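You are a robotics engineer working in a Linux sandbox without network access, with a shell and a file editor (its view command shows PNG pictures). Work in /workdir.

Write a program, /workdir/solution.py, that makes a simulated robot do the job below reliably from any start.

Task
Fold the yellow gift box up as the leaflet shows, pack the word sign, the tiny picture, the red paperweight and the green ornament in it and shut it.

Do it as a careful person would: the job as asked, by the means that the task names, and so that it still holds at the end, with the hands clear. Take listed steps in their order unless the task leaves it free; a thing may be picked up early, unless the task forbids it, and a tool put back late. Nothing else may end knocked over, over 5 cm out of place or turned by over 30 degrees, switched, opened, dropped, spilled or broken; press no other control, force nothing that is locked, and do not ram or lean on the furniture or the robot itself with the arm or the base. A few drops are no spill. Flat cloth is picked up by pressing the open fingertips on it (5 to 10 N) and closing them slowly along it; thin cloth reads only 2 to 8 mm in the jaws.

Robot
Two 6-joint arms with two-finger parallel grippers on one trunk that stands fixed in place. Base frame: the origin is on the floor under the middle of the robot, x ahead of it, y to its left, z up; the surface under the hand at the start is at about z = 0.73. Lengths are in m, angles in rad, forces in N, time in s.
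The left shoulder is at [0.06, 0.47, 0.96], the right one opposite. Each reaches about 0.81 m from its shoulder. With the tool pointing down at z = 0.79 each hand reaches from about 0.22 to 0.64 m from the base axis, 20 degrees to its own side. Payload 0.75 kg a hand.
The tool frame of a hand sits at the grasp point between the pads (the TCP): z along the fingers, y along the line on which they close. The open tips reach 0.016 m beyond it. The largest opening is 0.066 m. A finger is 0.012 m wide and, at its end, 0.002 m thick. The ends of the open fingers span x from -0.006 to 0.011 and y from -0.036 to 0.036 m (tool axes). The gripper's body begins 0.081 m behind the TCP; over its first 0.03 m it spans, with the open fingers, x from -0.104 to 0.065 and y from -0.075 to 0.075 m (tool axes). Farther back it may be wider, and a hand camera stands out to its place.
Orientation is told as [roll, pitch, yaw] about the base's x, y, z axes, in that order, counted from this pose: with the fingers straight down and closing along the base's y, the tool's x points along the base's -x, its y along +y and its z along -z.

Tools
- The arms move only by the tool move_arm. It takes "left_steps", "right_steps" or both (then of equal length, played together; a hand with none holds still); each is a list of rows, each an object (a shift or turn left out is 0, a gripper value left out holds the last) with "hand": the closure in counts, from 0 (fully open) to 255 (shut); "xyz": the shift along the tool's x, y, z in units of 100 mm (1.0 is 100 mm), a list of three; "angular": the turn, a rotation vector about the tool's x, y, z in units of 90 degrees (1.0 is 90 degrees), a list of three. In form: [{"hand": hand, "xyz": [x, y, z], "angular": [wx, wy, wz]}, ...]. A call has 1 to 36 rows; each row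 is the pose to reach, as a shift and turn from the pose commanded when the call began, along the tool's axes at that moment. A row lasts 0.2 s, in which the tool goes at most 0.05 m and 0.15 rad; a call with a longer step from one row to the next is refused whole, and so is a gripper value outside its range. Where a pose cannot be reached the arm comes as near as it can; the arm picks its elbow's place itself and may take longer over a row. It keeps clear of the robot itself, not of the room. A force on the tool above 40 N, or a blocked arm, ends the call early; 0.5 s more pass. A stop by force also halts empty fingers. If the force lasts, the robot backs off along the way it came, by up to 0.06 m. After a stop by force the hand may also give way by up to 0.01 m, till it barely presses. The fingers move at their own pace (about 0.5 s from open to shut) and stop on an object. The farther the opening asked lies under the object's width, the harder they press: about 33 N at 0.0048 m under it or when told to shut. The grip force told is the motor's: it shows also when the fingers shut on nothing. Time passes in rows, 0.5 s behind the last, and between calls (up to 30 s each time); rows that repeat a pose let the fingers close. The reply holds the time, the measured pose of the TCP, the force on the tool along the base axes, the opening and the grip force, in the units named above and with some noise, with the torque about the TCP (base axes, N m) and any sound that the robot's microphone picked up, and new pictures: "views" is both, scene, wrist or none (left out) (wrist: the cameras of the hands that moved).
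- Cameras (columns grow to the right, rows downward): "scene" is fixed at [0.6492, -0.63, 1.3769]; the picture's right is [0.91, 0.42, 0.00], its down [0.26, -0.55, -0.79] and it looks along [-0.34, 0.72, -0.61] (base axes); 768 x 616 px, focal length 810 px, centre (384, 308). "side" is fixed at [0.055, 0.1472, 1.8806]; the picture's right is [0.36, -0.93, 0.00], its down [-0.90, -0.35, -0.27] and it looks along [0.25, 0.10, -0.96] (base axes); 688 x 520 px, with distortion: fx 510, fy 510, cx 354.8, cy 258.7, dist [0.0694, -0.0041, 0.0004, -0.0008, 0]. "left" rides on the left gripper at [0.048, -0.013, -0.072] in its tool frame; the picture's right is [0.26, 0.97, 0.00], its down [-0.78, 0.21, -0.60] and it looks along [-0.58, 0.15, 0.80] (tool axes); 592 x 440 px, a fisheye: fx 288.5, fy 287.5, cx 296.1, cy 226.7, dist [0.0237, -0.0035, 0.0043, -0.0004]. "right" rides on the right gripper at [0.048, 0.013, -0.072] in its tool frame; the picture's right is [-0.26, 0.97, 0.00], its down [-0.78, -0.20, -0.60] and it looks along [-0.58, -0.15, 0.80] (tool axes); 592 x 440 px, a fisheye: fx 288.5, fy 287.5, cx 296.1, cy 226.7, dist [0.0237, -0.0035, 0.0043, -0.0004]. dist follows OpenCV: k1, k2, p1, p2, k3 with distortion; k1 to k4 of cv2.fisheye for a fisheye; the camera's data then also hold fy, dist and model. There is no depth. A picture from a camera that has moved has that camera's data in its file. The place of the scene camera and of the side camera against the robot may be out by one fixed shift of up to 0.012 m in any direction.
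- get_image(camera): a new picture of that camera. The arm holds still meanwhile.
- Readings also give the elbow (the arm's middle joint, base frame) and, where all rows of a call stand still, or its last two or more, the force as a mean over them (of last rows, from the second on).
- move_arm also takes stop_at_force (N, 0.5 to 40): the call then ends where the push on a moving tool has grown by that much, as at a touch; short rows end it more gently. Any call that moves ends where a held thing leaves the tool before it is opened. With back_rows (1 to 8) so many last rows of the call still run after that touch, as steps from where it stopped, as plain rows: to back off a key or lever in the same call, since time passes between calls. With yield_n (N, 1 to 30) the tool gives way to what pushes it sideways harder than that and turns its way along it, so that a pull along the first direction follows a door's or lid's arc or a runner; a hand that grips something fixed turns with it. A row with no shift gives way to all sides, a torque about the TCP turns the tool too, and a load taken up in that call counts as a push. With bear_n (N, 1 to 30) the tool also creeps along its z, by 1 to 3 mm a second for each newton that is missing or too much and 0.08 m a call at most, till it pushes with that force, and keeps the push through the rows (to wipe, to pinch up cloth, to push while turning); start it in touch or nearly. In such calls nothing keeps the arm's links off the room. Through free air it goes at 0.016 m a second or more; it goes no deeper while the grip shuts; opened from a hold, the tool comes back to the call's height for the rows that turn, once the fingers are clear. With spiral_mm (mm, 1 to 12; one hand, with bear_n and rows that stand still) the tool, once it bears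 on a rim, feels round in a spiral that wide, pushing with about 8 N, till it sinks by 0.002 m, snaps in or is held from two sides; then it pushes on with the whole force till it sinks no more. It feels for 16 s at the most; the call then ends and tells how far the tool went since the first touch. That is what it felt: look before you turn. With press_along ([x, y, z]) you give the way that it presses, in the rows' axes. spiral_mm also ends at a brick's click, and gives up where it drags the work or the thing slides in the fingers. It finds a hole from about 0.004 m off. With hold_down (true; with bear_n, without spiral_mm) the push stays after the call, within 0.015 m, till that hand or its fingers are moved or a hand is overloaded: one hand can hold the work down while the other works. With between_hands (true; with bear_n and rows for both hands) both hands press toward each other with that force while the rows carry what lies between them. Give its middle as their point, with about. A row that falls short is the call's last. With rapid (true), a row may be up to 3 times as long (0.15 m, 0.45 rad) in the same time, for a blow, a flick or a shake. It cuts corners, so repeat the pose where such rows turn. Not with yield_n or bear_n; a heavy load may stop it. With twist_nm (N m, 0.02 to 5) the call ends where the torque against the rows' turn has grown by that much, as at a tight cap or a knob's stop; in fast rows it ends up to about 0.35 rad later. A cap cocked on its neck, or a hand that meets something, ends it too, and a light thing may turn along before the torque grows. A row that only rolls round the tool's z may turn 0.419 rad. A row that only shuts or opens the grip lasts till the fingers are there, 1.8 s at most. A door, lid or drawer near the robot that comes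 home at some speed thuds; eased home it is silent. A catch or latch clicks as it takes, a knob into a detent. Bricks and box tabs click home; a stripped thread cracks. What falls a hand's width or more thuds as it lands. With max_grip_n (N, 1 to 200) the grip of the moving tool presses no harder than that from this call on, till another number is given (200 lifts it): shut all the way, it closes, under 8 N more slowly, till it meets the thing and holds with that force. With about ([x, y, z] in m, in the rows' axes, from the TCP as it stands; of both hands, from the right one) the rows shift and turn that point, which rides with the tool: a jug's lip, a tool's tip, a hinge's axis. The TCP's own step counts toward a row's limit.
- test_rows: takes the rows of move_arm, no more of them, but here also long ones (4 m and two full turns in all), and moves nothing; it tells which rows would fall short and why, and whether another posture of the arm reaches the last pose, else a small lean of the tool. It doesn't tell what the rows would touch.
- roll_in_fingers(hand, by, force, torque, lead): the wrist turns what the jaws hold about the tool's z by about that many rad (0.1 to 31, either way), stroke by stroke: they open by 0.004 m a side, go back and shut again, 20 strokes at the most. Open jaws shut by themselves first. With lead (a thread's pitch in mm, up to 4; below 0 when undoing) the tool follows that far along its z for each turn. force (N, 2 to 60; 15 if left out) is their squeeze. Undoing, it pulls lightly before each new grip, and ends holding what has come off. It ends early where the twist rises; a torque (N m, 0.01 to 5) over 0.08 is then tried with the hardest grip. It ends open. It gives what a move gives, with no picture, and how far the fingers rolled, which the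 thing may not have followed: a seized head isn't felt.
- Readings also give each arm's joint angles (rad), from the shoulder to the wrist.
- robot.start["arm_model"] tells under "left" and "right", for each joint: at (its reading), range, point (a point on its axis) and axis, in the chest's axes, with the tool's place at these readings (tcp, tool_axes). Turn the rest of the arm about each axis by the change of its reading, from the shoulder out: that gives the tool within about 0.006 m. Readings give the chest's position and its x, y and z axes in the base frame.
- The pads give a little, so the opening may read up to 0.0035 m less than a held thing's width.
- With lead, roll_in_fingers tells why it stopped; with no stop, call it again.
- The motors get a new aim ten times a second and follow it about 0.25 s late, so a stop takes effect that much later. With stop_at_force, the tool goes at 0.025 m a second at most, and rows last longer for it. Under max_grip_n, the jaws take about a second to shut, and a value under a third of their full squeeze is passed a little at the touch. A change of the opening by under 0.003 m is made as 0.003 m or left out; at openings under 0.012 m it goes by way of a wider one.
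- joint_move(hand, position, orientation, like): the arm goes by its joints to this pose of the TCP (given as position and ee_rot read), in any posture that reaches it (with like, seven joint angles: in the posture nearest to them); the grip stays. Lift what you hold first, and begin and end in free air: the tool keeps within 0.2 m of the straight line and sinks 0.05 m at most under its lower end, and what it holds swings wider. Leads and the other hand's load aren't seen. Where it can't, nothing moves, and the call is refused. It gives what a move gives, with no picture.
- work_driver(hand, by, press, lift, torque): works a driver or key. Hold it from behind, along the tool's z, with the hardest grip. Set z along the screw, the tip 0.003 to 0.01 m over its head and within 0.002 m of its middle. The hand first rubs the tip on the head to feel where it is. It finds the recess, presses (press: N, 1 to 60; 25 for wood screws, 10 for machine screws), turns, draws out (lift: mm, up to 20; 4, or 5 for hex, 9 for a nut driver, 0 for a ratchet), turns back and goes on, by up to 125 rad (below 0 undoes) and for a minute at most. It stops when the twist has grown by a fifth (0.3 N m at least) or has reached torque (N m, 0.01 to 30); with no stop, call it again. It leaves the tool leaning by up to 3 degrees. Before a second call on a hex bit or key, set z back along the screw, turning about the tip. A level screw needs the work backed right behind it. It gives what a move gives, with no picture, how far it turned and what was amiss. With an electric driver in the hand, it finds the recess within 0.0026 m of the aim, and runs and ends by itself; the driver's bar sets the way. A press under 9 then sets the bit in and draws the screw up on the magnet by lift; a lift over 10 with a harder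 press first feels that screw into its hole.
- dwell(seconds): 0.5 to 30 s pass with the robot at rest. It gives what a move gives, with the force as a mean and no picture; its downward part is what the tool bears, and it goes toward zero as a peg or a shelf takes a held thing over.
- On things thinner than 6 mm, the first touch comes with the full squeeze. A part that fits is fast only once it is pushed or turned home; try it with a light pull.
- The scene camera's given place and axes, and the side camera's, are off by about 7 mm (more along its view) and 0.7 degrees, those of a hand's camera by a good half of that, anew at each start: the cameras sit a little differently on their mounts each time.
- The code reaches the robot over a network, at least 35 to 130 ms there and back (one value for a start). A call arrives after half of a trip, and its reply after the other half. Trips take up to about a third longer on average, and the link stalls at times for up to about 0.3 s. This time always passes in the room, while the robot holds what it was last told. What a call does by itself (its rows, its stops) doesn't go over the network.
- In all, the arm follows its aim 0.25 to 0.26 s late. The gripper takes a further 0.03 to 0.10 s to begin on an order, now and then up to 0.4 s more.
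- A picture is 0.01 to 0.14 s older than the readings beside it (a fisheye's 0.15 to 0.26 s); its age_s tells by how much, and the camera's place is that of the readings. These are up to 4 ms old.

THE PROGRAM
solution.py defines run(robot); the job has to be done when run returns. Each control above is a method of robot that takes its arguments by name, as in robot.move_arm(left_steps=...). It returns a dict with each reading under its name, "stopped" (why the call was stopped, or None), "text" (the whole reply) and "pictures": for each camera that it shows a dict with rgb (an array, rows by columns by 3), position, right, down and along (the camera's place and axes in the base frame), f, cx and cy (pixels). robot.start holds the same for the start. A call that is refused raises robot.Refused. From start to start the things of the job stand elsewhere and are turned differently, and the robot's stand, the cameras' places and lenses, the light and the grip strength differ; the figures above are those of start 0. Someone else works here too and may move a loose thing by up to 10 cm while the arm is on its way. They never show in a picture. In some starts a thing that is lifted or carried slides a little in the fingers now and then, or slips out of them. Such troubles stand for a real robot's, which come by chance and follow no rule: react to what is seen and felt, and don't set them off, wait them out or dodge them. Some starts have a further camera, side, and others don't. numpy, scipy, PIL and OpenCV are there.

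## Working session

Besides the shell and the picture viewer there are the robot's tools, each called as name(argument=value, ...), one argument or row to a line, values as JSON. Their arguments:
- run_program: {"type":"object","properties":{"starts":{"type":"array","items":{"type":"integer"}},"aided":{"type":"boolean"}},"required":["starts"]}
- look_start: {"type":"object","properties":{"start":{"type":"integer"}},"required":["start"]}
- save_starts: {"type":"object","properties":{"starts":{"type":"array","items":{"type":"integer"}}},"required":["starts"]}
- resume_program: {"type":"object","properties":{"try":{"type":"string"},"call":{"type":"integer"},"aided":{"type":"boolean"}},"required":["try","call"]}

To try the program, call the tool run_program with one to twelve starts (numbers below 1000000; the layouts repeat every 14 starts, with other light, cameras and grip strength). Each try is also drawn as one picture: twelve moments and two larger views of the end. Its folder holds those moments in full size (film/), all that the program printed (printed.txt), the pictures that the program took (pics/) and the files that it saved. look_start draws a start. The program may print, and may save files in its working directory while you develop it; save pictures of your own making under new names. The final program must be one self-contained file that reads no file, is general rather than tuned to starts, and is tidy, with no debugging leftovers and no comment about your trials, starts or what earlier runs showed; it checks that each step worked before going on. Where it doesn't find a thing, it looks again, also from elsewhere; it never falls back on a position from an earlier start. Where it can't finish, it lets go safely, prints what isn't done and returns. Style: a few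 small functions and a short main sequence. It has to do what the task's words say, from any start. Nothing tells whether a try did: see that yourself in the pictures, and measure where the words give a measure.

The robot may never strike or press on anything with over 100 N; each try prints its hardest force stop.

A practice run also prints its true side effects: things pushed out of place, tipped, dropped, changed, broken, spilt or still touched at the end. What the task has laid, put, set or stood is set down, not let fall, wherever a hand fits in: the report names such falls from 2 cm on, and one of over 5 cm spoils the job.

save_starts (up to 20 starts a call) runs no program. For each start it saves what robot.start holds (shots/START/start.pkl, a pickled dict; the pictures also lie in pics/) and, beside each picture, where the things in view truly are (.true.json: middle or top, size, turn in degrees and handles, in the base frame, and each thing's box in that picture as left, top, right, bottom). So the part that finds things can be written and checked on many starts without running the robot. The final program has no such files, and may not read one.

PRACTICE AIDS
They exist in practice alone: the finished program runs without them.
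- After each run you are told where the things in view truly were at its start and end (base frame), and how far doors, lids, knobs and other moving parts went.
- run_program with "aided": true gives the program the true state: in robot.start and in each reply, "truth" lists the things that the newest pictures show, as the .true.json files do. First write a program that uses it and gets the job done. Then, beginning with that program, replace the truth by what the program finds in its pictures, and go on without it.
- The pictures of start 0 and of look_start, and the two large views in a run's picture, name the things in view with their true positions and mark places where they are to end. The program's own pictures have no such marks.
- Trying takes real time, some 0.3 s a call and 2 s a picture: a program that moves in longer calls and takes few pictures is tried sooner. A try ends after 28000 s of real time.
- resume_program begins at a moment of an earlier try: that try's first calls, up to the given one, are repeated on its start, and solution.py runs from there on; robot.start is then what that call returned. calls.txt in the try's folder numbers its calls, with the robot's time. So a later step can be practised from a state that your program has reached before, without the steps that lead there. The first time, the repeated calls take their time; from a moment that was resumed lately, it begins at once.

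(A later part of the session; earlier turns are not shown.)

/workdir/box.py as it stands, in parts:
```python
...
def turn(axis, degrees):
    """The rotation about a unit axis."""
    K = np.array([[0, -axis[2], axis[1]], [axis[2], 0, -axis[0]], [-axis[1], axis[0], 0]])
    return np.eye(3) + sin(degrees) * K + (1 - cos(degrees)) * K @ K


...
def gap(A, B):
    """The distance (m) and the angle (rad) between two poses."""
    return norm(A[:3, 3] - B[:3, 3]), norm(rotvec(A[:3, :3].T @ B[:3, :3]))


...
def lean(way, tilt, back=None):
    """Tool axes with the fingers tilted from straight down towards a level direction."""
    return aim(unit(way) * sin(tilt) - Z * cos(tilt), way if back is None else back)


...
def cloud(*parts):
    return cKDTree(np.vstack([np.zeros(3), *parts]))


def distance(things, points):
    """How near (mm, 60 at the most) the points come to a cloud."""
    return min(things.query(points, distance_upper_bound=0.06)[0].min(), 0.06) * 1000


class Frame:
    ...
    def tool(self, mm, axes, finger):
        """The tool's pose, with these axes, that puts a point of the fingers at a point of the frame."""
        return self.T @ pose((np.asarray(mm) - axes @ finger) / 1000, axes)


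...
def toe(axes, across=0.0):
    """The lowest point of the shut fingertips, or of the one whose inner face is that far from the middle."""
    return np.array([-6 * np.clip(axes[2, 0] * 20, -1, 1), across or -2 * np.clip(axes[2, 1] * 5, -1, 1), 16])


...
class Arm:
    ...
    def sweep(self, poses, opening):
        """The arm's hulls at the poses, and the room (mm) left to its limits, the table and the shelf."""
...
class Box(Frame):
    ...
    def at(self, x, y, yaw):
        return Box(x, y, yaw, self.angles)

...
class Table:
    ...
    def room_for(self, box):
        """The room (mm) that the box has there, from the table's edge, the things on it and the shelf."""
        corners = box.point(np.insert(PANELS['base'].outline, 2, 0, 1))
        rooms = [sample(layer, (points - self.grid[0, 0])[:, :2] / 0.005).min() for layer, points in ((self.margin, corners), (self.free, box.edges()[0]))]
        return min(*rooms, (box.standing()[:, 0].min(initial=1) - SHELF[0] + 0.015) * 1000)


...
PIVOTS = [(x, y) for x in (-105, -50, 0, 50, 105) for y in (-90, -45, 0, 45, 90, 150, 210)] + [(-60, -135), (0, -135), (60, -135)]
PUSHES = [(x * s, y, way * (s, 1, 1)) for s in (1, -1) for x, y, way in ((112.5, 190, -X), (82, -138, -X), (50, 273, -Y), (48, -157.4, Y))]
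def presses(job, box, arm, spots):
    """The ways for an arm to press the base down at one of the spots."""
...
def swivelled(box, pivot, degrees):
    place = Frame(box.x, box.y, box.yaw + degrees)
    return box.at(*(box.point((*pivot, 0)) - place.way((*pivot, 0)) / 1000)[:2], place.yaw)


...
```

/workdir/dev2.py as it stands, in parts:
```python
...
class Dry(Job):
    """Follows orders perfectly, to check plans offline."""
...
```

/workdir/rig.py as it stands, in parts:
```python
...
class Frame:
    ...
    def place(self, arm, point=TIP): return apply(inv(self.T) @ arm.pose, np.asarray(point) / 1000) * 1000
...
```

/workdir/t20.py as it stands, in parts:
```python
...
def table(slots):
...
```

```bash
cd /workdir; cat src/p8.py src/p9.py
```

```text
# ---------------------------------------------------------------- folding the lid

def front_pinches(job, box, moves=(np.eye(4),)):
    return lambda arm: pinches(job, box, arm, [('front', x, -92) for x in (30, 0, 55)], [90], moves)


def secure(job, planner, station):
    """Holds the box by its front wall at a station and looks again. Gives the other arm and what was chosen for it."""
    found = settle(job, planner, STATIONS[station])
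    job.pinch(found.hold)
    job.weigh_down(12)
    job.observe({name: job.box.angles[name] for name in ('back', 'lid')})
    return found.arm, found.choice


def raise_stroke(box, R):
    arc = [(-125, 135, 3.5), (-98, 135, 3.5)] + [(-98 + a / 12, 135 - a / 10, a) for a in range(9, 109, 9)]
    return [box.tool((x, 70.6 + r * cos(a), r * sin(a)), R, toe(R)) for x, r, a in arc]


def plan_raise(job, box):
    options = []
    for swing, tilt, spin in product((-30, -50, -70), (45, 35), (0, 180)):
        R = lean(turn(Z, swing) @ X, tilt) @ turn(Z, spin)
        poses = raise_stroke(box, R)
        options.append((abs(swing + 30) / 10 + (45 - tilt) / 3 + spin / 90, R, [backed(poses[0], 75)] + poses[::3] + poses[-1:], 0))
    return plan(job, options, front_pinches(job, box, [np.eye(4), box.tipped(-72, 17)]))


def raise_lid(job, name, tried):
    """Tips the box to get a finger under the lid, and swings the lid and the back wall up."""
    _, arm, R, hold = settle(job, lambda box: plan_raise(job, box), STATIONS['lid'])
    poses = raise_stroke(job.box, R)
    job.pinch(hold)
    job.go(hold.arm, job.box.tipped(-72, 17) @ hold.pose, step=5, free=False)
    job.descend(arm, poses[0], 0, slanting=True)
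    job.go(arm, *poses[:2], step=5, free=False)
    job.go(hold.arm, hold.pose, step=5, free=False)
    job.weigh_down(12)
    job.go(arm, *poses[2:], free=False)
    job.wait(10)
    job.go(arm, *poses[-2:-7:-1], rest=0)
    job.go(arm, backed(poses[-6], 80))
    job.let_go()


def flap_stroke(box, name, cant, flip, lower):
    """The poses that turn a pinched flap of the lid over, while the lid is lowered by some degrees."""
    s = side_of(name)
    spot, into = ((103 * s, 210), (-s * sin(cant), -cos(cant), 0)) if s else ((0, 257), (sin(cant), -cos(cant), 0))
    return [astride(box.bent({name: a, 'back': box.angles['back'] - lower * min(a, 60) / 60}), name, spot, into, flip)
            for a in np.linspace(box.angles[name], 145 if s else 104, 16)]


def plan_flap(job, box, name):
    options, cants = [], (0, 20, -20, 35) if name == 'tuck' else (30, 25, 35, 20, 45)
    for choice in product(cants, (1, -1), (0, -15, 15, 30)):
        poses = flap_stroke(box, name, *choice)
        options.append((abs(choice[0] - cants[0]) / 5 + abs(choice[2]) / 5, choice, [backed(poses[0], 60)] + poses[::3], 20))
    return plan(job, options, front_pinches(job, box))


def turn_flap(job, name, tried):
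    arm, choice = secure(job, lambda box: plan_flap(job, box, name), 'lid')
    poses = flap_stroke(job.box, name, *choice)
    job.clamp(arm, poses[0], OPEN)
    job.go(arm, *poses[1:], free=False)
    job.wait(10)
    job.go(arm, *poses[-2:8:-1], free=False)
    job.let_go()


def mash_stroke(box, name, R, last=157):
    """The poses and forces that press the lid down by a standing wing's edge and then fold that wing far over."""
    flap, first, poses, forces = Flap(name, 190), box.angles[name], [], []
    steps = [(1, first, 25, 0), (1, first, 8, 0)] + [(share, first, 0, 1) for share in np.linspace(1, 0, 5)] + [(0, first, 0, 4)]
    steps += [(0, a, 0, np.interp(a, (100, 125, 160), (8, 3, 0))) for a in np.linspace(first, last, 13)]
    for share, a, lift, press in steps:
        slope = max(148 - a, 0)
        radius = flap.length - 9 * cos(slope)
        tip = flap.under(a, radius) - flap.out(a + 90) * 9 * sin(slope) + Z * lift
        poses.append(box.tool(apply(folded({crease: share * box.angles[crease] for crease in ('back', 'lid')})['lid'], tip), R, toe(R)))
        forces.append(box.way(flap.out(a + 90) * min(150, 5 * (a - first)) / radius - flap.out(a) * press))
    return poses, forces


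def plan_mash(job, box, name):
    options = []
    for tilt, swing, spin in product((38, 30), (0, 30, -30), (0, 90, -90, 180)):
        R = lean(turn(Z, swing) @ PANELS[name].way, tilt) @ turn(Z, spin)
        options.append((abs(tilt - 38) / 4 + abs(swing) / 8, R, mash_stroke(box, name, R)[0][::4], 0))
    return plan(job, options, front_pinches(job, box))


def mash_wing(job, name, tried):
    """Sharpens a wing's crease against the table, so that the wing clears the side wall."""
    arm, R = secure(job, lambda box: plan_mash(job, box, name), 'lid')
    poses, forces = mash_stroke(job.box, name, R, min(157 + 4 * tried, 168))
    job.descend(arm, poses[0], 0)
    job.bear(arm, poses, forces, toe(R))
    job.wait(10)
    job.go(arm, *poses[-3:7:-2], moved(poses[8], Z * 90), step=10)
    job.let_go()


# ---------------------------------------------------------------- packing

def gripping(place, spin, pitch, roll, opening):
    """The tool's pose for a gift that stands at a place."""
    height = place.floor + 8 + max(0, opening / 2 * abs(sin(roll)) - 2)
    aside = turn(Z, spin) @ Y * -10 * sin(roll)
    return place.tool(aside + Z * height, turn(Z, spin) @ turn(X, roll) @ turn(Y, pitch) @ DOWN, TIP - Z * 5)


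def clearance(T, opening, points):
    """How far (mm) the points stay outside the fingers; below zero if they are in the way."""
    x, y, z = (apply(inv(T), points) * 1000 - TIP).T
    up = np.clip(-z / 64, 0, 1)
    return np.max([np.abs(x) - 6 - 21 * up, np.abs(y) - opening / 2 - 2 - 26 * up, opening / 2 - np.abs(y), z], 0).min()


def plan_pack(job, name):
    """The arm, if any, its poses for taking a gift and for setting it down, and the gift's place in the box."""
    gift, box, best = GIFTS[name], job.box, (0, None, None, None, None)
    slot = Place(*box.point((*gift.slot, 0))[:2], box.yaw, CARD)
    things = cloud(box.standing(), *job.table.tall, *[place.solid(GIFTS[other]) for other, place in job.gifts.items() if other != name])

    def grips(arm, place, pitch, rolls, opening):
        for spin, roll in product(range(0, 360, 180 if gift.length > gift.width else np.clip(gift.symmetry, 30, 90)), rolls):
            T = gripping(place, spin, pitch, roll, opening)
            hulls, room = arm.sweep([T, moved(T, Z * 60)], opening)
            if room > 0:
                room = min(room, 20, 3 * distance(things, hulls), 12 + 1.5 * clearance(T, opening, things.data)) - abs(roll) / 3
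            yield room, T

    rolls = [roll for roll in (0, 8, -8, 14, -14, 19, -19) if gift.width * sin(abs(roll)) < gift.parts[0][1][:, 2].max() - 3]
    for arm, pitch in product(job.arms, (0, 10, -10, 20, -20, 30, -30)):
        take, put = (max(options, key=lambda option: option[0]) for options in (
            grips(arm, job.gifts[name], pitch, rolls, min(gift.width + 22, OPEN)),
            grips(arm, slot, pitch, (0, 6, -6, 12, -12), gift.width + 7)))
        worth = min(take[0], put[0]) + (take[0] + put[0]) / 10 - abs(pitch) / 8 - 12 * (arm is job.left)
        if worth > best[0]:
            best = worth, arm, take[1], put[1], slot
    return best[1:]


def draw_nearer(job, name):
    """Drags a gift a little way towards the right shoulder, with a fingertip on its nearer end."""
    gift, place, arm = GIFTS[name], job.gifts[name], job.right
    ends = [place.point((s * (gift.length - gift.width) / 2, 0, place.floor + gift.height)) for s in (1, -1)]
    end = min(ends, key=lambda end: norm(end - arm.shoulder))
    outward = unit((end - arm.shoulder) * (1, 1, 0))
    R = lean(outward, 45)
    T = pose(end + (outward * 4 - R @ toe(R)) / 1000, R)
    job.press(Hold(0, arm, T, toe(R), None), 6)
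    job.bear(arm, [moved(T, -outward * mm) for mm in range(0, 48, 4)], [-Z * 6 - outward * 2] * 12, toe(R))
    job.let_go()
    job.gifts[name] = Place(*(place.point((0, 0, 0)) - outward * 0.025)[:2])


def find_gift(job, name, near):
    """Looks for a gift around a place; if it is not there, more widely and from elsewhere."""
    gift, arm = GIFTS[name], job.right
    job.park(job.left)
    for reach, way in zip((40, 130, 130, 220, 220), ((0.15, 20, 0, 0), (0.22, 15, 0, 0), (0.18, 25, 35, 0), (0.3, 10, -25, 0), (0.3, 20, 25, 0))):
        place = spot_gift(job.look(arm, near.point((0, 0, 20)), *way), gift, near, reach)
        if reach > 40 and place.score > 0.25:
            place = spot_gift(job.look(arm, place.point((0, 0, 20)), 0.15, *way[1:]), gift, place, 40)
        if place.score > (0.26 if place.floor == CARD else 0.32):
            job.gifts[name] = place
            return
    raise Trouble('the %s is not to be seen' % name)


def is_packed(job, name):
    """Whether a gift stands in the box, clear of where the lid's flaps come."""
    points = job.box.local(job.gifts[name].solid(GIFTS[name]))
    return (np.abs(points[:, :2] - (0, 3)) < (71, 59)).all()


def convey(job, arm, name, poses):
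    """Carries a gift through the poses, and higher than that if it hangs by its narrow top."""
    for T in poses:
        if job.slipped or arm.opening < 8:
            raise Trouble('it is not in the hand')
        job.go(arm, moved(T, Z * 12 * (arm.opening < GIFTS[name].width - 4)), step=20, rest=int(T is poses[-1]), free=False)
        job.gifts[name] = Place(*T[:2, 3])


def box_stays(job):
    """Whether the hands' cameras show the box where it was."""
    views = [job.snap(arm) for arm in job.arms]
    box = track(job.box, views, ['back', 'lid'])
    return certainty(box, views) > 0.42 and max(np.divide(gap(box.T, job.box.T), (0.011, 0.08))) < 1


def bring_to_pack(job):
    settle(job, lambda box: Plan(20, None, None, None), STATIONS['pack'])


def move_gift(job, name, tried):
    """Takes a gift, after a last look from just above it, and sets it down in the box; or back, if the box is not where it was."""
    gift, place = GIFTS[name], job.gifts[name]
    arm, take, put, slot = plan_pack(job, name)
    if not arm:
        return draw_nearer(job, name)
    job.park(job.other(arm))
    job.fly(arm, moved(take, Z * 65), gift.width + 22, rest=2)
    seen = spot_gift(job.snap(arm), gift, place, 20)
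    if seen.score < 0.25 or gap(seen.T, place.T)[0] > 0.008:
        raise Trouble('it is not where it was')
    high = [moved(T, Z * (50 - foot.floor)) for T, foot in ((take, place), (put, slot))]
    route = [arm.chain(q)[0] for q in np.linspace(*map(arm.joints, high), 9)]
    route = [moved(T, Z * 1000 * (height - T[2, 3])) for T, height in zip(route, np.linspace(*high, 9)[:, 2, 3])]
    job.go(arm, moved(take, Z * 20), moved(take, Z * 5), step=10)
    job.go(arm, take, step=3)
    job.go(arm, moved(take, -Z * (1 + min(tried, 2) + 18 * abs(take[2, 1]))), grip=0, rest=3, free=False)
    job.slipped = False
    try:
        convey(job, arm, name, route)
        if not box_stays(job):
            convey(job, arm, name, route[::-1])
            put, slot = take, place
        job.go(arm, moved(put, Z * 20))
        job.go(arm, moved(put, Z * 0.5), step=5)
        job.gifts[name] = slot
    finally:
        job.go(arm, moved(arm.pose, -Z), grip=gift.width + 9, rest=2, free=False)
        job.rise(arm, 80)
    job.park(arm)


def pack(job):
    bring_to_pack(job)
    for name in GIFTS:
        find_gift(job, name, Place(*job.table.board.mean(0)[:2]))
    for name in list(GIFTS) * 2:
        for tried in range(9):
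            find_gift(job, name, job.gifts[name])
            if is_packed(job, name):
                break
            if tried == 8:
                raise Trouble('the %s is not in the box' % name)
            attempt(job, move_gift, name, tried, {crease: job.box.angles[crease] for crease in ('back', 'lid')})
            bring_to_pack(job)
    job.around = job.table.tall
    job.let_go()


# ---------------------------------------------------------------- shutting

# The stages of tucking in: the lid's angle ajar, the opening, the tilt, the press, and the share of the push that is kept.
TUCK = ([(19, opening, 0, 1, 1) for opening in (60, 54, 49, 45, 41, 41)] + [(ajar, 41, 19 - ajar, 2, 1) for ajar in (15.5, 12, 9, 9)]
        + [(9, 46, 9, 3, 0.6), (9, 53, 7, 3, 0.3), (9, 60, 2, 3, 0), (8, OPEN, -6, 3, 0)])


def swing_strokes(box, R):
    """The poses that get a fingertip behind the lid's left edge, swing the lid up and over, and bring it half down."""
    def on_lid(slope, x, off):
        back = min(slope - box.angles['lid'], 88)
        return apply(folded({'back': back, 'lid': slope - back})['lid'], (x, np.interp(box.angles['lid'], (15, 45), (215, 177)), -off))

    first = box.angles['back'] + box.angles['lid']
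    over = [on_lid(a, np.interp(a, (20, 60, 88, 108), (-78, -68, -68, -43)), np.interp(a, (20, 88, 95), (14, 8, 0)))
            for a in np.linspace(first + 8, max(123, first + 8), 14)]
    under = [on_lid(first, x, 25) * (1, 1, first > 20) for x in np.linspace(-110, over[0][0] - 3, 5)]
    return [[box.tool(tip, R, toe(R)) for tip in part] for part in (under, over, np.linspace(over[-1], (-43, 15, 76), 8))]


def plan_swing(job, box):
    options = []
    for swing, tilt, spin in product((-20, -40, 0), (45, 35), (0, 180)):
        R = lean(turn(Z, swing) @ X, tilt) @ turn(Z, spin)
        options.append((abs(swing + 20) / 10 + (45 - tilt) / 3 + spin / 90, R, sum(swing_strokes(box, R), [])[::-2], 0))
    found = plan(job, options, lambda arm: [hold for hold in pinches(job, box, arm, [('front', 52, -97)], [90])
                                            if -0.7 < box.way(X) @ hold.pose[:3, 2] < -0.5])
    return found._replace(worth=min(found.worth, plan_tuck(job, box).worth))


def swing_lid(job):
    """Swings the lid over. The hand at the front wall leaves before the lid reaches it; the other one stays on the lid."""
    arm, R = secure(job, lambda box: plan_swing(job, box), 'pack')
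    box, (_, holder, grip, _, _), (under, over, down) = job.box, job.hold, swing_strokes(job.box, R)
    if box.angles['back'] + box.angles['lid'] > 20:
        job.descend(arm, under[0], 0)
        job.go(arm, under[-1], step=8)
    else:
        job.skim(arm, under, [0 * Z] * len(under), 0, toe(R))
    job.go(arm, *over, step=12, free=False)
    job.wait(10)
    job.go(holder, grip, step=3, free=False)
    job.go(holder, grip, grip=20, rest=3, free=False)
    job.go(holder, backed(grip, 20), moved(backed(grip, 40), box.way((70, -20, 30))))
    job.go(arm, *down, step=8, free=False)
    job.box, job.hold = box.bent({'back': 89, 'lid': 62}), None


def straddle(box, x, cant, ajar, opening, tilt):
    """The tool's pose with one fingertip on the lid, which is some degrees ajar, and the other one before its tuck."""
    R = lean(Y, tilt, X) @ turn(Y, cant)
    return box.tool((x, 70.6 - 86 * cos(ajar), 43.5 + 86 * sin(ajar)), R, fingertip(R, Y, opening))


def plan_tuck(job, box):
    def props(arm):
        for tilt, swing, spin in product((35, 45), (0, 30, 50), (0, 180)):
            R = lean(turn(Z, swing) @ -Y, tilt) @ turn(Z, spin)
            T = box.tool((30, 81, 28), R, toe(R))
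            hulls, room = arm.sweep([T, moved(T, box.way(Y * 15 + Z * 75))], 0)
            if room > 3 and arm is job.left:
                yield Hold(min(room, 25) - swing / 10 - (tilt - 35) / 5, arm, T, toe(R), hulls[0])

    return plan(job, [(abs(x - 35) / 15 + abs(cant - 15) / 5, (x, cant), [straddle(box, x, cant, *stage[:3]) for stage in TUCK[::-2]], OPEN)
                      for x, cant in product((35, 20), (0, 10, 20))], props)


def tuck_in(job):
    """One finger lowers the lid and the other one bends the tuck back past the front wall, while the back wall is propped.

    The tuck is bent no farther than it must be, as it is its spring that keeps the lid shut.
    """
    _, arm, choice, (_, other, prop, tip, _) = plan_tuck(job, job.box)
    job.fly(arm, moved(straddle(job.box, *choice, 19, OPEN, 0), Z * 75), OPEN, rest=2)
    views = [job.snap(arm)]
    before, box = job.box, track(job.box, views, ['lid'])
    if certainty(box, views) < 0.5:
        raise Trouble('the box is not where it was')
    job.box, prop, top = box, box.T @ inv(before.T) @ prop, straddle(box, *choice, 19, OPEN, 0)
    job.go(arm, moved(top, Z * 30))
    job.go(arm, top, step=5, free=False)
    job.rise(other)
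    behind = moved(prop, box.way(Y * 15))
    job.descend(other, behind, 0)
    job.go(other, behind, prop, step=5, free=False)
    push, stay = Strut(arm, TIP, box.way(Y)), Strut(other, tip, box.way(-Y))
    for ajar, arm.grip, tilt, press, share in TUCK:
        push.force, stay.force = push.force * share, stay.force * share
        job.play({arm: push.orders(straddle(box, *choice, ajar, arm.grip, tilt), -Z * press), other: stay.orders(prop)})
        push.learn()
        stay.learn()
    poses = [straddle(box, *choice, ajar, OPEN, -6) for ajar in (6, 4, 2, 1, 0, 0, 0)]
    job.bear(arm, poses, [-Z * f for f in (4, 5, 6, 8, 10, 12, 12)], fingertip(top[:3, :3], box.way(Y), OPEN))
    job.wait(25)
    job.go(other, behind, step=8, free=False)
    job.rise(other)
    job.park(other)
    job.rise(arm)


def lid_ajar(box):
    return 180 - box.angles['back'] - box.angles['lid']


def shut_lid(job, name, tried):
    """Shuts the lid, or only presses it home if its tuck is already in."""
    if lid_ajar(job.box) < 12:
        R = lean(Y, 15)
        job.press(Hold(0, job.right, job.box.tool((10, -42, 42), R, toe(R)), toe(R), None), 14)
        job.wait(25)
    else:
        swing_lid(job)
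        tuck_in(job)
    job.let_go()
    job.wait(20)


# ---------------------------------------------------------------- the job

def attempt(job, step, name, tried, expected):
    """Does a step, which should leave the expected angles, and looks what came of it."""
    try:
        step(job, name, tried)
    except Trouble as trouble:
        print('%s: %s' % (name, trouble))
        job.let_go()
    job.observe(expected)


def insist(job, step, name, least, expected):
    """Repeats a step till the pictures show a crease folded that far."""
    tried = 0
    while job.box.angles[name] < least * (1 - 0.025 * min(tried, 5)):
        if tried == 7:
            raise Trouble('the crease of the %s is not folded' % name)
        attempt(job, step, name, tried, expected)
        tried += 1


def fold_sides(job):
    for name in SIDES:
        insist(job, prise_side, name, 9, {name: 15, opposite(name): job.box.angles[opposite(name)]})
    for name in sorted(SIDES, key=lambda name: -plan_side(job, job.box, name).worth):
        insist(job, fold_side, name, 84, {name: 93, name.replace('side', 'front ear'): -40, name.replace('side', 'back ear'): -40})


def fold_ears(job):
    for name in ('right front ear', 'right back ear', 'left back ear', 'left front ear'):
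        insist(job, fold_ear, name, 86 if 'back' in name else 77, {name: 88, PANELS[name].parent: 86})


def fold_front_wall(job):
    insist(job, fold_front, 'front', 80, {'front': 89, 'top': 80, 'inner': 99})
    job.box = job.box.bent({'front': 89, 'top': 80, 'inner': 99, 'left front ear': 90, 'right front ear': 90, **dict.fromkeys(SIDES, 88)})


def fold_lid(job):
    insist(job, raise_lid, 'back', 33, {'back': 47, 'lid': 11})
    for name, least in (('left wing', 65), ('right wing', 65), ('tuck', 47)):
        insist(job, turn_flap, name, least, {'back': job.box.angles['back'], 'lid': job.box.angles['lid'], name: least + 15})
    for name in ('left wing', 'right wing'):
        insist(job, mash_wing, name, 89, {'back': 12, 'lid': 0, name: 97})


def shut(job):
    for tried in range(6):
        attempt(job, shut_lid, 'lid', tried, {'back': 87, 'lid': 92, 'tuck': 86})
        if lid_ajar(job.box) < 3:
            return
    raise Trouble('the lid does not stay shut')


def run(robot):
    job, steps = Job(robot), [Job.survey, fold_sides, fold_ears, fold_front_wall, fold_lid, pack, shut]
    try:
        while steps:
            steps[0](job)
            steps.pop(0)
    except Trouble as trouble:
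        print('Not done: %s (%s).' % (', '.join(step.__name__.replace('_', ' ') for step in steps), trouble))
        with suppress(Trouble):
            job.let_go()
```

```bash
cd /workdir; cat > t30.py <<'E'
from dev2 import *
g=Dry(5); box=g.box; print(box.x,box.y,box.yaw,g.table.room_for(box))
goal=box.at(0.364,0.13,-60)
routes = [(pivot,angle, [swivelled(box, pivot, a) for a in np.linspace(0, angle, 13)]) for pivot, angle in product(PIVOTS, np.r_[-50:-5:6, 8:51:6])]
routes.sort(key=lambda option: norm(np.divide(gap(option[2][-1].T, goal.T), (0.1, 1))))
n=0
for i,(p,a,r) in enumerate(routes):
    room=min(map(g.table.room_for, r[::3]))
    if i<8 or room>min(8,g.table.room_for(box)-3):
        print(i,p,a,'%.3f %.3f %.0f'%(r[-1].x,r[-1].y,r[-1].yaw),'room %.0f'%room); n+=1
        if n>30: break
E
python3 t30.py; grep -n "def room_for" -A16 src/p*.py
```

```text
0.3273016073893002 -0.02466123255743025 -89.08139964684428 20.95687788334807
0 (-105, -90) 50 0.374 0.083 -39 room 11
1 (-60, -135) 44 0.329 0.086 -45 room 21
2 (-60, -135) 50 0.323 0.100 -39 room 21
3 (-60, -135) 38 0.334 0.071 -51 room 21
4 (-105, -90) 44 0.374 0.068 -45 room -6
5 (-105, -90) 38 0.372 0.054 -51 room 6
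6 (-60, -135) 32 0.337 0.056 -57 room 21
7 (-50, -90) 50 0.332 0.062 -39 room 21
8 (-50, -90) 44 0.336 0.052 -45 room 21
10 (-60, -135) 26 0.339 0.041 -63 room 21
12 (-50, -90) 38 0.338 0.042 -51 room 21
14 (0, -135) 38 0.297 0.058 -51 room 21
15 (0, -135) 44 0.288 0.068 -45 room 13
16 (0, -135) 32 0.306 0.047 -57 room 21
17 (-50, -90) 32 0.339 0.031 -57 room 21
18 (-105, -90) 26 0.363 0.026 -63 room 12
21 (0, -135) 26 0.313 0.034 -63 room 21
22 (-60, -135) 20 0.339 0.025 -69 room 21
23 (-50, -45) 50 0.349 0.028 -39 room 21
24 (-50, -90) 26 0.339 0.020 -63 room 21
25 (-50, -45) 44 0.349 0.021 -45 room 21
27 (0, -90) 44 0.301 0.037 -45 room 21
28 (0, 210) -32 0.357 0.087 -121 room 21
29 (0, -90) 38 0.307 0.030 -51 room 21
30 (0, 210) -26 0.347 0.068 -115 room 21
31 (0, -90) 50 0.294 0.044 -39 room 18
32 (-50, 210) -32 0.331 0.094 -121 room 21
33 (50, 210) -26 0.369 0.063 -115 room 21
34 (-50, -45) 38 0.348 0.014 -51 room 21
35 (-105, -90) 20 0.357 0.013 -69 room 21
36 (-50, 210) -26 0.325 0.072 -115 room 21
src/p4.py:270:    def room_for(self, box):
src/p4.py-271-        """The room (mm) that the box has there, from the table's edge, the things on it and the shelf."""
src/p4.py-272-        corners = box.point(np.insert(PANELS['base'].outline, 2, 0, 1))
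src/p4.py-273-        rooms = [sample(layer, (points - self.grid[0, 0])[:, :2] / 0.005).min() for layer, points in ((self.margin, corners), (self.free, box.edges()[0]))]
src/p4.py-274-        return min(*rooms, (box.standing()[:, 0].min(initial=1) - SHELF[0] + 0.015) * 1000)
src/p4.py-275-
src/p4.py-276-
```

```bash
cd /workdir; cat src/p4.py src/p5.py
```

```text
# ---------------------------------------------------------------- seeing the box

def sample(image, uv, outside=0.0):
    if image.ndim == 3:
        return np.stack([sample(layer, uv, outside) for layer in np.moveaxis(image, -1, 0)], -1)
    return map_coordinates(image, [uv[..., 1], uv[..., 0]], order=1, cval=outside)


def painted(shape, polygons):
    image = np.zeros(shape, np.uint8)
    for polygon in polygons:
        cv2.fillPoly(image, [np.int32(np.clip(polygon, -3e3, 3e3) * 8 + 0.5)], 1, shift=3)
    return image


def convex(points):
    return cv2.convexHull(np.float32(points))[:, 0]


def square(size):
    return np.ones((size, size), np.uint8)


class View:
    """A picture. In it, card is 1 on yellow card, -1 off it and 0 where it is too dark; clear is 0 on the robot's hands."""

    def __init__(self, picture, arms, arm=None):
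        self.picture, self.arm = picture, arm
        u, _, v = np.linalg.svd(np.array([picture['right'], picture['down'], picture['along']]).T)
        self.told = pose(picture['position'], u @ v)
        if arm:
            self.q, self.held = arm.q, inv(arm.reading) @ self.told
        self.smooth = gaussian_filter(np.float32(picture['rgb']), (0.7, 0.7, 0))
        self.mark_hands(arms)
        self.mark_card()
        self.mark_tones()

    def camera(self, errors=None):
        if not self.arm:
            return self.told
        offset, mount = (self.arm.offset, self.arm.mount) if errors is None else errors
        return self.arm.chain(self.q + offset)[0] @ twist(mount) @ self.held

    def project(self, points, camera=None):
        x, y, z = np.moveaxis(apply(inv(self.camera() if camera is None else camera), points), -1, 0)
        picture, k = self.picture, self.picture.get('dist')
        if picture.get('model') == 'fisheye':
            r = np.hypot(x, y) + 1e-12
            angle = np.minimum(np.arctan2(r, z), 1.75)
            u, v = np.array([x, y]) * angle * np.polyval([*k[::-1], 1], angle ** 2) / r
        else:
            u, v = np.array([x, y]) / np.maximum(z, 1e-3)
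            if k is not None:
                u, v = np.array([u, v]) * np.polyval([k[4], k[1], k[0], 1], np.minimum(u * u + v * v, 2))
        return np.stack([picture['cx'] + picture['f'] * u, picture['cy'] + picture.get('fy', picture['f']) * v], -1)

    def mark_hands(self, arms):
        ahead = inv(self.camera())
        parts = [part[apply(ahead, part)[:, 2] > 0.005] for arm in arms for part in arm.hull()[:2 if arm is self.arm else 4]]
        hidden = painted(self.smooth.shape[:2], [convex(self.project(part)) for part in parts if len(part)])
        self.clear = 1.0 - cv2.dilate(hidden, square(13))

    def mark_card(self):
        red, green, blue = np.moveaxis(self.smooth + 8, -1, 0)
        self.yellow, warm = np.log(green / blue), np.log(red / green)
        tint = self.yellow - warm
        bright = tint[green > 0.75 * np.percentile(green, 90)]
        wood = np.median(np.r_[0.1, bright[(bright > 0) & (bright < 0.27)]])
        card = np.median(np.r_[0.6, bright[bright > wood + 0.12]])
        self.card = np.where((tint > wood + np.clip(0.45 * (card - wood), 0.07, 0.22)) & (warm > -0.1), 1.0, -1.0) * (green > 62)
        near = cv2.dilate(np.uint8(self.card > 0), square(11)) * self.clear
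        light = np.log(self.smooth + 20)
        self.slopes = [np.stack(np.gradient(layer)[::-1], -1) * near[..., None]
                       for layer in (light[..., 1] / 0.025, (light[..., 1] - light[..., 2]) / 0.02)]

    def mark_tones(self):
        """Redness, blueness and brightness, with the table's wood as the standard."""
        red, green, blue = np.moveaxis(np.log(self.smooth + 12), -1, 0)
        tones = np.stack([red - green, blue - green, green], -1)
        wood = (self.card < 0) & (red > blue) & (np.abs(red - green - 0.1) < 0.2)
        wood &= green >= np.median(np.r_[0, green[wood]])
        self.tones = tones - np.median(np.vstack([tones[wood], (0.14, -0.2, 5.3)]), 0) + (0.14, -0.2, 0)

    def outline(self):
        """Points on the outline of the card, and their outward normals."""
        slope = np.stack(np.gradient(self.yellow)[::-1], -1)
        size = norm(slope, axis=-1)
        v, u = np.nonzero((size > 0.02) & (self.card != 0))
        p, n, peak = np.c_[u, v], -slope[v, u] / size[v, u, None], size[v, u]
        before, after = sample(size, p - n), sample(size, p + n)
        keep = (peak >= before) & (peak > after) & (sample(self.card, p - 3 * n) > 0.9)
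        keep &= (sample(self.card, p + 3 * n) < -0.9) & (sample(self.card, p + 5 * n) < -0.9)
        p = p + n * (0.5 * (before - after) / np.minimum(before - 2 * peak + after, -1e-6))[:, None]
        return p[keep][::3], n[keep][::3]

    def cover(self, box):
        return painted(self.card.shape, [self.project(face) for face in box.faces()]).astype(float)

    def edges(self, box):
        """The edge points of the box that should show: their numbers, pixels and normals."""
        points, real = box.edges()
        uv = self.project(points)
        along = self.project(box.edges(1.0)[0]) - uv
        size = norm(along, axis=1)
        shown = box.in_sight(self.camera()[:3, 3], points) & (sample(self.clear, uv) > 0.5) & (points[:, 0] > SHELF[0] + 0.01)
        index = np.nonzero(real & shown & (size > 0.15))[0]
        return index, uv[index], along[index, ::-1] * (1, -1) / size[index, None]

    def evidence(self, uv, normals, reach):
        """How much each pixel along the normals looks like an edge, from 0 to 1."""
        line = uv[:, None] + np.arange(-reach, reach + 1)[:, None] * normals[:, None]
        size = np.sqrt(sum((sample(slope, line) * normals[:, None]).sum(-1) ** 2 for slope in self.slopes))
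        return (size / np.hypot(1, maximum_filter1d(size, 7))) ** 2

    def support(self, box):
        """How much the picture bears out each edge point that should show, from 0 to 1."""
        return self.evidence(*self.edges(box)[1:], 4)[:, 3:6].max(1)


def ground(cell):
    x, y = np.meshgrid(np.arange(-0.1, 0.95, cell), np.arange(-0.65, 0.75, cell))
    return np.stack([x, y, np.full_like(x, TABLE)], -1)


def search(box, views, yaws):
    """The place, anywhere on the table, where the box best covers the card in the views."""
    grid, best = ground(0.005), (-np.inf, box)
    seen = [np.float32(sample(view.card * view.clear, view.project(grid))) for view in views]
    for yaw in yaws:
        score, faces = 0, box.at(box.x, box.y, yaw).faces()
        for view, card in zip(views, seen):
            eye = view.camera()[:3, 3]
            shadows = [eye + (face - eye) * (TABLE - eye[2]) / np.minimum(face[:, 2:] - eye[2], -0.03) for face in faces]
            shape = painted((131, 131), [(shadow[:, :2] - (box.x, box.y)) / 0.005 + 65 for shadow in shadows])
            score = score + cv2.filter2D(card, -1, np.float32(shape), borderType=cv2.BORDER_CONSTANT)
        if score.max() > best[0]:
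            best = score.max(), box.at(*grid.reshape(-1, 3)[score.argmax(), :2], yaw)
    return best[1]


def pair_outlines(box, view, found, radius):
    """Matches points found on the card's outline with edge points of the box: their numbers, the pixels and the normals."""
    index, uv, normals = view.edges(box)
    cover = view.cover(box)
    ahead, behind = (sample(cover, uv + s * normals, 1) for s in (2, -2))
    outer = (np.minimum(ahead, behind) < 0.3) & (np.abs(ahead - behind) > 0.5)
    normals = (normals * np.sign(behind - ahead)[:, None])[outer]
    reach = 2.5 * radius + 8
    miss, k = cKDTree(np.c_[uv[outer], normals * reach]).query(np.c_[found[0], found[1] * reach])
    return index[outer][k[miss < reach]], found[0][miss < reach], normals[k[miss < reach]]


def calibrate(box, views, arms, radii):
    """Fits the flat blank's place and the arms' errors to its outline in the views. Gives it and the share of points that fit."""
    sigma = np.r_[0.01, 0.01, 3, ([0.01, 0.02, 0.02, 0.04, 0.04, 0.04] + [0.004] * 3 + [0.007] * 3) * len(arms)]
    mean = np.r_[box.x, box.y, box.yaw, np.zeros(12 * len(arms))]
    x = np.r_[0, 0, 0, np.ravel([(arm.offset, arm.mount) for arm in arms])] / sigma
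    outlines = [view.outline() for view in views]

    def unpack(x):
        values = mean + x * sigma
        return box.at(*values[:3]), dict(zip(arms, values[3:].reshape(-1, 2, 6)))

    def misses(x):
        blank, errors = unpack(x)
        points = blank.edges()[0]
        return np.concatenate([((view.project(points[index], view.camera(errors[view.arm])) - uv) * normals).sum(1)
                               for view, (index, uv, normals) in zip(views, pairs)])

    for radius in radii:
        pairs = [pair_outlines(unpack(x)[0], view, found, radius) for view, found in zip(views, outlines)]
        for _ in range(3):
            r = misses(x)
            J = np.array([misses(x + 1e-3 * step) - r for step in np.eye(len(x))]).T / 1e-3
            weight = 1 / (1 + (2 * r / radius) ** 2) / (1.5 * radius) ** 2
            x = x - np.linalg.solve(J.T @ (J * weight[:, None]) + np.eye(len(x)), J.T @ (weight * r) + x)
        for arm, errors in unpack(x)[1].items():
            arm.offset, arm.mount = errors
    good = np.abs(misses(x)) < 1.5
    return unpack(x)[0], good.sum() / max(len(good), 100 * len(views))


def track(box, views, creases=(), spreads=(1, 0.5, 0.15)):
    """The place near the box's, and the angles of these creases, that put its edges best on those in the views."""
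    sigma = np.r_[0.012, 0.012, 3, [12] * len(creases)]
    mean = np.r_[box.x, box.y, box.yaw, [box.angles[name] for name in creases]]
    x, random = np.zeros(len(sigma)), np.random.default_rng(0)

    def made(x):
        values = mean + x * sigma
        return box.at(*values[:3]).bent(dict(zip(creases, values[3:])))

    for spread in spreads:
        reach, nudged = int(8 + 50 * spread), np.array([made(x + 0.02 * step).edges()[0] for step in np.eye(len(x))])
        shown = [(view, *view.edges(made(x))) for view in views]
        J = np.hstack([((view.project(nudged[:, index]) - uv) * normals).sum(-1) / 0.02 for view, index, uv, normals in shown])
        evidence = np.vstack([view.evidence(uv, normals, reach) for view, _, uv, normals in shown])
        centre, scatter = np.zeros(len(x)), np.eye(len(x)) * spread ** 2
        for blur in np.geomspace(max(5 * spread, 1), 0.7, 7):
            steps = random.multivariate_normal(centre, scatter, 600)
            table = np.pad(gaussian_filter1d(evidence, blur), ((0, 0), (1, 1)))
            score = table[np.arange(len(table)), np.clip(steps @ J + reach + 1.5, 0, 2 * reach + 2).astype(int)].sum(1)
            best = steps[np.argsort(2 / blur * ((x + steps) ** 2).sum(1) - score)[:40]]
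            centre, scatter = best.mean(0), np.cov(best.T) * 1.3 + 1e-6 * np.eye(len(x))
        x = x + centre
    return made(x)


def agreement(box, views):
    """How well the box explains the views: its edges lie on edges, and it covers the card."""
    return sum((view.support(box) - 0.4).sum() + (view.cover(box) * view.card * view.clear).sum() / 120 for view in views)


def certainty(box, views):
    """The share of the box's edges that the views bear out."""
    support = np.concatenate([view.support(box) for view in views])
    return support.sum() / max(len(support), 200)


def doubtful(box, views, name):
    """Whether the views leave many of a panel's edges unsupported."""
    support = np.concatenate([view.support(box)[OWNER[view.edges(box)[0]] == NAMES.index(name)] for view in views])
    return (0.55 - support).sum() > 1


def recognise(box, views, likely):
    """The box's place near where it was, and the angles of some creases, which have likely values, as the views show them."""
    box = track(box, views)
    for _ in range(3):
        before = box
        for name, values in likely.items():
            angles = np.r_[box.angles[name], -90 if 'ear' in name else -15:min(max(values) + 40, 125):5]
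            box = box.bent({name: max(angles, key=lambda a: agreement(box.bent({name: a}), views) - np.abs(a - values).min() / 6)})
        box = track(box, views, list(likely), (0.5, 0.15))
        if gap(before.T, box.T)[0] < 0.003:
            break
    return box


class Table:
    """The table from above: its top, the board with the gifts, and points on that and on anything tall."""

    def __init__(self, views):
        self.grid, layers = ground(0.005), []
        for view in views:
            uv, rays = view.project(self.grid), apply(inv(view.camera()), self.grid)
            shown = (sample(view.clear, uv) > 0.5) & (rays[..., 2] > 0.42 * norm(rays, axis=-1))
            layers.append(np.ma.array(sample(view.tones, uv), mask=np.dstack([~shown] * 3)))
        _, blue, light = np.moveaxis(np.ma.median(np.ma.stack(layers), 0).filled(-9), -1, 0)
        top = max(self.patches((blue < -0.12) & (light > -0.6)), key=np.count_nonzero, default=light > -9)
        inside = (self.depth(top) > 7) & (self.grid[..., 0] > SHELF[0] + 0.03)
        tall = self.patches(inside & (blue > -0.12) & (light > -0.35))
        board = min(self.patches(inside & (light < -0.4)), key=lambda patch: abs(patch.sum() - 1700), default=top & False)
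        self.margin, self.free, self.board = self.depth(top), -self.depth(np.any([board, *tall], 0)), self.grid[board]
        self.low = [self.board + Z * 0.008, self.grid[self.depth(board) > 17] + Z * 0.033]
        self.tall = [self.grid[patch & (self.depth(patch) < 6)][::2] + Z * z for patch in tall for z in np.arange(0, 0.33, 0.012)]

    @staticmethod
    def patches(mask):
        """The larger connected parts of a mask, filled out to convex ones."""
        count, labels = cv2.connectedComponents(cv2.morphologyEx(np.uint8(mask), cv2.MORPH_OPEN, square(3)))
        parts = [np.argwhere(labels == k)[:, ::-1] for k in range(1, count)]
        return [painted(mask.shape, [convex(part)]) > 0 for part in parts if len(part) > 150]

    @staticmethod
    def depth(patch):
        """How far (mm) each cell lies inside a patch; below zero outside it."""
        return 5 * (distance_transform_edt(patch) - distance_transform_edt(~patch))

    def room_for(self, box):
        """The room (mm) that the box has there, from the table's edge, the things on it and the shelf."""
        corners = box.point(np.insert(PANELS['base'].outline, 2, 0, 1))
        rooms = [sample(layer, (points - self.grid[0, 0])[:, :2] / 0.005).min() for layer, points in ((self.margin, corners), (self.free, box.edges()[0]))]
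        return min(*rooms, (box.standing()[:, 0].min(initial=1) - SHELF[0] + 0.015) * 1000)


# ---------------------------------------------------------------- seeing the gifts

Gift = namedtuple('Gift', 'length width height symmetry slot parts')
TONES = dict(red=(0.77, -0.09, -0.98), green=(-0.44, -0.37, -0.39), blue=(-0.18, 0.26, -0.59), white=(0.05, -0.08, -0.15),
             brown=(0.21, -0.15, -0.97), black=(-0.1, -0.13, -0.88), tan=(0.22, -0.33, -0.44), shade=(0.22, -0.31, -0.81),
             pink=(0.5, -0.06, -0.4))
BOARD = 9.0


def lump(colour, x, y, foot, top, low, high, corners=4):
    """A part of a gift: its colour and its corners, from its half sizes at the foot and at the top."""
    angles = np.arange(0.5, corners) * 360 / corners
    ring = np.c_[cos(angles), sin(angles)] / cos(180 / corners)
    return colour, np.vstack([np.insert(ring * size + (x, y), 2, z, 1) for size, z in ((foot, low), (top, high))])


GIFTS = {
    'word sign': Gift(84, 26, 22, 180, (-21, -26), [lump('brown', 0, 0, (42, 13), (42, 13), 0, 12)]
                      + [lump('white', x, 0, 9, 6.5, 12, 22) for x in (-28.5, -9.5, 9.5, 28.5)]),
    'tiny picture': Gift(52, 52, 19, 180, (-30, 26), [lump('tan', 0, 0, 26, 26, 0, 19), lump('shade', 0, 0, 21, 21, 18, 19)]
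                         + [lump('white' if x == y else 'blue', x, y, 8, 6.5, 10, 16) for x, y in product((-9.5, 9.5), repeat=2)]),
    'red paperweight': Gift(36, 36, 24, 90, (45, -20), [lump('red', 0, 0, 18, 13.5, 0, 24), lump('pink', 0, 0, 13.5, 13.5, 23, 24)]),
    'green ornament': Gift(46, 46, 22, 15, (36, 30), [lump('green', 0, 0, 23, 23, 0, 12, 24), lump('black', 0, 0, 9, 6.5, 12, 22)])}


class Place(Frame):
    """Where a gift stands, how high (mm) its foot is, and how well a picture bore that out, from 0 to 1."""

    def __init__(self, x, y, yaw=0, floor=BOARD, score=0):
        super().__init__(x, y, yaw)
        self.floor, self.score = floor, score

    def solid(self, gift):
        """Points on the edges and faces of the gift."""
        return self.point(np.vstack([np.linspace(a, b, 12) for _, corners in gift.parts for a, b in product(corners[::1 + len(corners) // 24], repeat=2)])
                          + Z * self.floor)


def stencil(gift, yaw, eye, cell, half):
    """The gift as it is seen from the eye (mm from its foot): 1 around it, and from 2 on its colours."""
    colours, labels = list(dict(gift.parts)), np.zeros((2 * half + 1,) * 2, np.uint8)
    for colour, corners in gift.parts:
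        corners = corners @ turn(Z, yaw).T
        corners = eye + (corners - eye) * (15 - eye[2]) / (corners[:, 2:] - eye[2])
        labels[painted(labels.shape, [convex(corners[:, :2] / cell + half)]) > 0] = 2 + colours.index(colour)
    return labels + ((cv2.distanceTransform(np.uint8(labels == 0), cv2.DIST_L2, 3) * cell <= 6) & (labels == 0))


def match(view, gift, near, reach, cell, yaws):
    """The place within reach (mm) of another where the gift best explains the view, and the tone around it."""
    frame, half, weights = Frame(near.x, near.y, 0), int(64 / cell), (1, 1, 0.25)
    steps = np.arange(-half - int(reach / cell), half + int(reach / cell) + 1) * cell
    grid = frame.point(np.stack(np.broadcast_arrays(steps, steps[:, None], near.floor + 15), -1))
    uv = view.project(grid)
    shown = sample(view.clear, uv) > 0.5
    tones = sample(view.tones, uv) * shown[..., None]
    image, best = np.float32(np.dstack([tones, tones ** 2 @ weights, shown])), (Place(near.x, near.y), np.zeros(3))
    expected = np.array([TONES[colour] for colour in dict(gift.parts)])[:, None, None]
    for yaw in yaws:
        labels = stencil(gift, yaw, frame.local(view.camera()[:3, 3]) - Z * near.floor, cell, half)
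        sums = np.array([cv2.filter2D(image, -1, np.float32(labels == k))[half:-half, half:-half] for k in range(1, len(expected) + 2)])
        counts, whole = sums[..., 4] + 1, sums.sum(0)
        means, size = sums[..., :3] / counts[..., None], counts.sum(0)
        plain = whole[..., :3] ** 2 @ weights / size
        explained = ((means ** 2 @ weights * counts).sum(0) - plain) / (whole[..., 3] - plain + 0.02 * size)
        off = np.min([(((means[1:] - expected * depth) / (0.45, 0.45, 1.2)) ** 2).sum(-1).mean(0) for depth in (1, 0.6)], 0)
        score = explained * np.exp(-off / 2) * np.minimum(1, size / np.count_nonzero(labels) / 0.8)
        at = np.unravel_index(score.argmax(), score.shape)
        if score[at] > best[0].score:
            best = Place(*grid[half:, half:][at][:2], yaw, near.floor, score[at]), means[0][at]
    return best


def spot_gift(view, gift, near, reach):
    """Finds a gift within reach (mm) of a place. The tone around it tells whether it stands on card, wood or the board."""
    place, (_, blue, light) = match(view, gift, near, reach, 2, range(0, gift.symmetry, 15))
    place.floor = CARD if blue < -0.42 else 0 if light > -0.35 else BOARD
    for reach, cell, step in ((12, 1, 4), (4, 0.5, 1.5)):
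        place = match(view, gift, place, reach, cell, place.yaw + step * np.arange(-2, 3))[0]
    return place
```

View /workdir/shots/5/pics/000_scene.png

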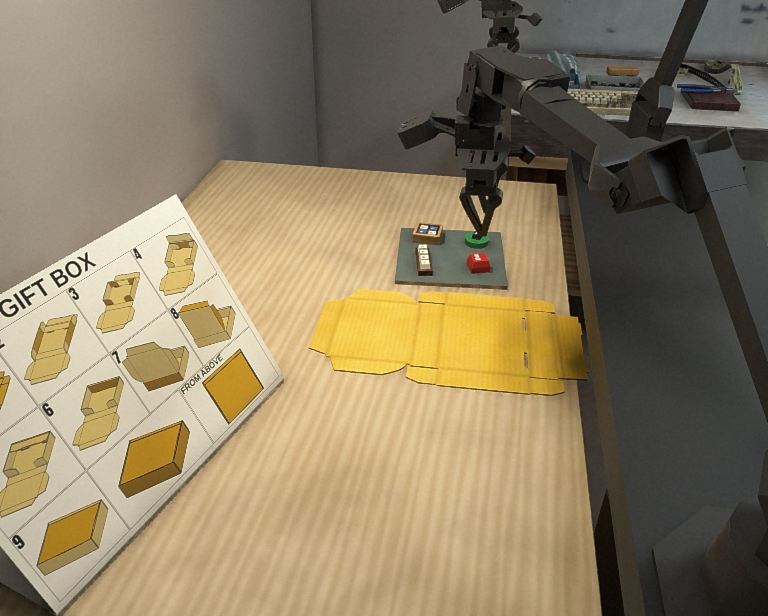

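```bash
cd /workdir; cat > t30.py <<'E'
from dev2 import *
g=Dry(5); box=g.box; print(box.x,box.y,box.yaw,g.table.room_for(box))
goal=box.at(0.364,0.13,-60)
routes = [(pivot,angle, [swivelled(box, pivot, a) for a in np.linspace(0, angle, 13)]) for pivot, angle in product(PIVOTS, np.r_[-50:-5:6, 8:51:6])]
routes.sort(key=lambda option: norm(np.divide(gap(option[2][-1].T, goal.T), (0.1, 1))))
n=0; things=cloud(*g.around)
for i,(pivot,a,route) in enumerate(routes):
    room=min(map(g.table.room_for, route[::3]))
    if room>min(8,g.table.room_for(box)-3) and (i<4 or i in(10,18,22,28,30,35)):
        print(i,pivot,a,'%.3f %.3f %.0f'%(route[-1].x,route[-1].y,route[-1].yaw),'room %.0f'%room, [max([h.worth for h in presses(g,box,arm,[pivot])],default=-1).__round__() for arm in g.arms]); n+=1
        for (x, y, inward) in PUSHES:
            best=[]
            lever=np.cross((x - pivot[0], y - pivot[1], 0), inward)[2]
            if lever*np.sign(a)<=120: continue
            for arm in g.arms:
              b=(-99,0)
              for tilt,spin in product((30, 20), (0, 90, -90, 180)):
                R = lean(-inward, tilt) @ turn(Z, spin)
                tips = [(box, (x, y, 0) - inward * 12)] + [(place, (x, y, 0) - inward * 2) for place in route]
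                poses = [place.tool(tip, R, toe(R)) for place, tip in tips]
                hulls,room=arm.sweep(poses[::4]+poses[-1:],0)
                if hulls is not None: b=max(b,(round(min(room,2*distance(things,hulls))),round(room)))
              best.append(b)
            print('     ',x,y,best)
print([ (p[:,0].min().round(2),p[:,0].max().round(2),p[:,1].min().round(2),p[:,1].max().round(2)) for p in g.table.tall[:3]+g.table.low])
E
python3 t30.py
```

```text
0.3273016073893002 -0.02466123255743025 -89.08139964684428 20.95687788334807
0 (-105, -90) 50 0.374 0.083 -39 room 11 [21, 20]
      112.5 190 [(-99, 0), (-99, 0)]
      48 -157.4 [(-20, -20), (-20, -20)]
1 (-60, -135) 44 0.329 0.086 -45 room 21 [-1, -1]
      112.5 190 [(-99, 0), (-99, 0)]
2 (-60, -135) 50 0.323 0.100 -39 room 21 [-1, -1]
      112.5 190 [(-99, 0), (-99, 0)]
3 (-60, -135) 38 0.334 0.071 -51 room 21 [-1, -1]
      112.5 190 [(-99, 0), (-99, 0)]
10 (-60, -135) 26 0.339 0.041 -63 room 21 [-1, -1]
      112.5 190 [(-99, 0), (-99, 0)]
18 (-105, -90) 26 0.363 0.026 -63 room 12 [21, 20]
      112.5 190 [(-99, 0), (-99, 0)]
      48 -157.4 [(-20, -20), (-20, -20)]
22 (-60, -135) 20 0.339 0.025 -69 room 21 [-1, -1]
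      112.5 190 [(-99, 0), (-99, 0)]
28 (0, 210) -32 0.357 0.087 -121 room 21 [17, 22]
      82 -138 [(-39, -39), (-99, 0)]
30 (0, 210) -26 0.347 0.068 -115 room 21 [17, 22]
      82 -138 [(-23, -23), (-99, 0)]
35 (-105, -90) 20 0.357 0.013 -69 room 21 [21, 20]
      112.5 190 [(-99, 0), (-99, 0)]
      48 -157.4 [(-20, -20), (-20, -20)]
[(np.float64(0.64), np.float64(0.94), np.float64(0.07), np.float64(0.6)), (np.float64(0.64), np.float64(0.94), np.float64(0.07), np.float64(0.6)), (np.float64(0.64), np.float64(0.94), np.float64(0.07), np.float64(0.6)), (np.float64(0.29), np.float64(0.51), np.float64(-0.38), np.float64(-0.16)), (np.float64(0.31), np.float64(0.5), np.float64(-0.36), np.float64(-0.18))]
```

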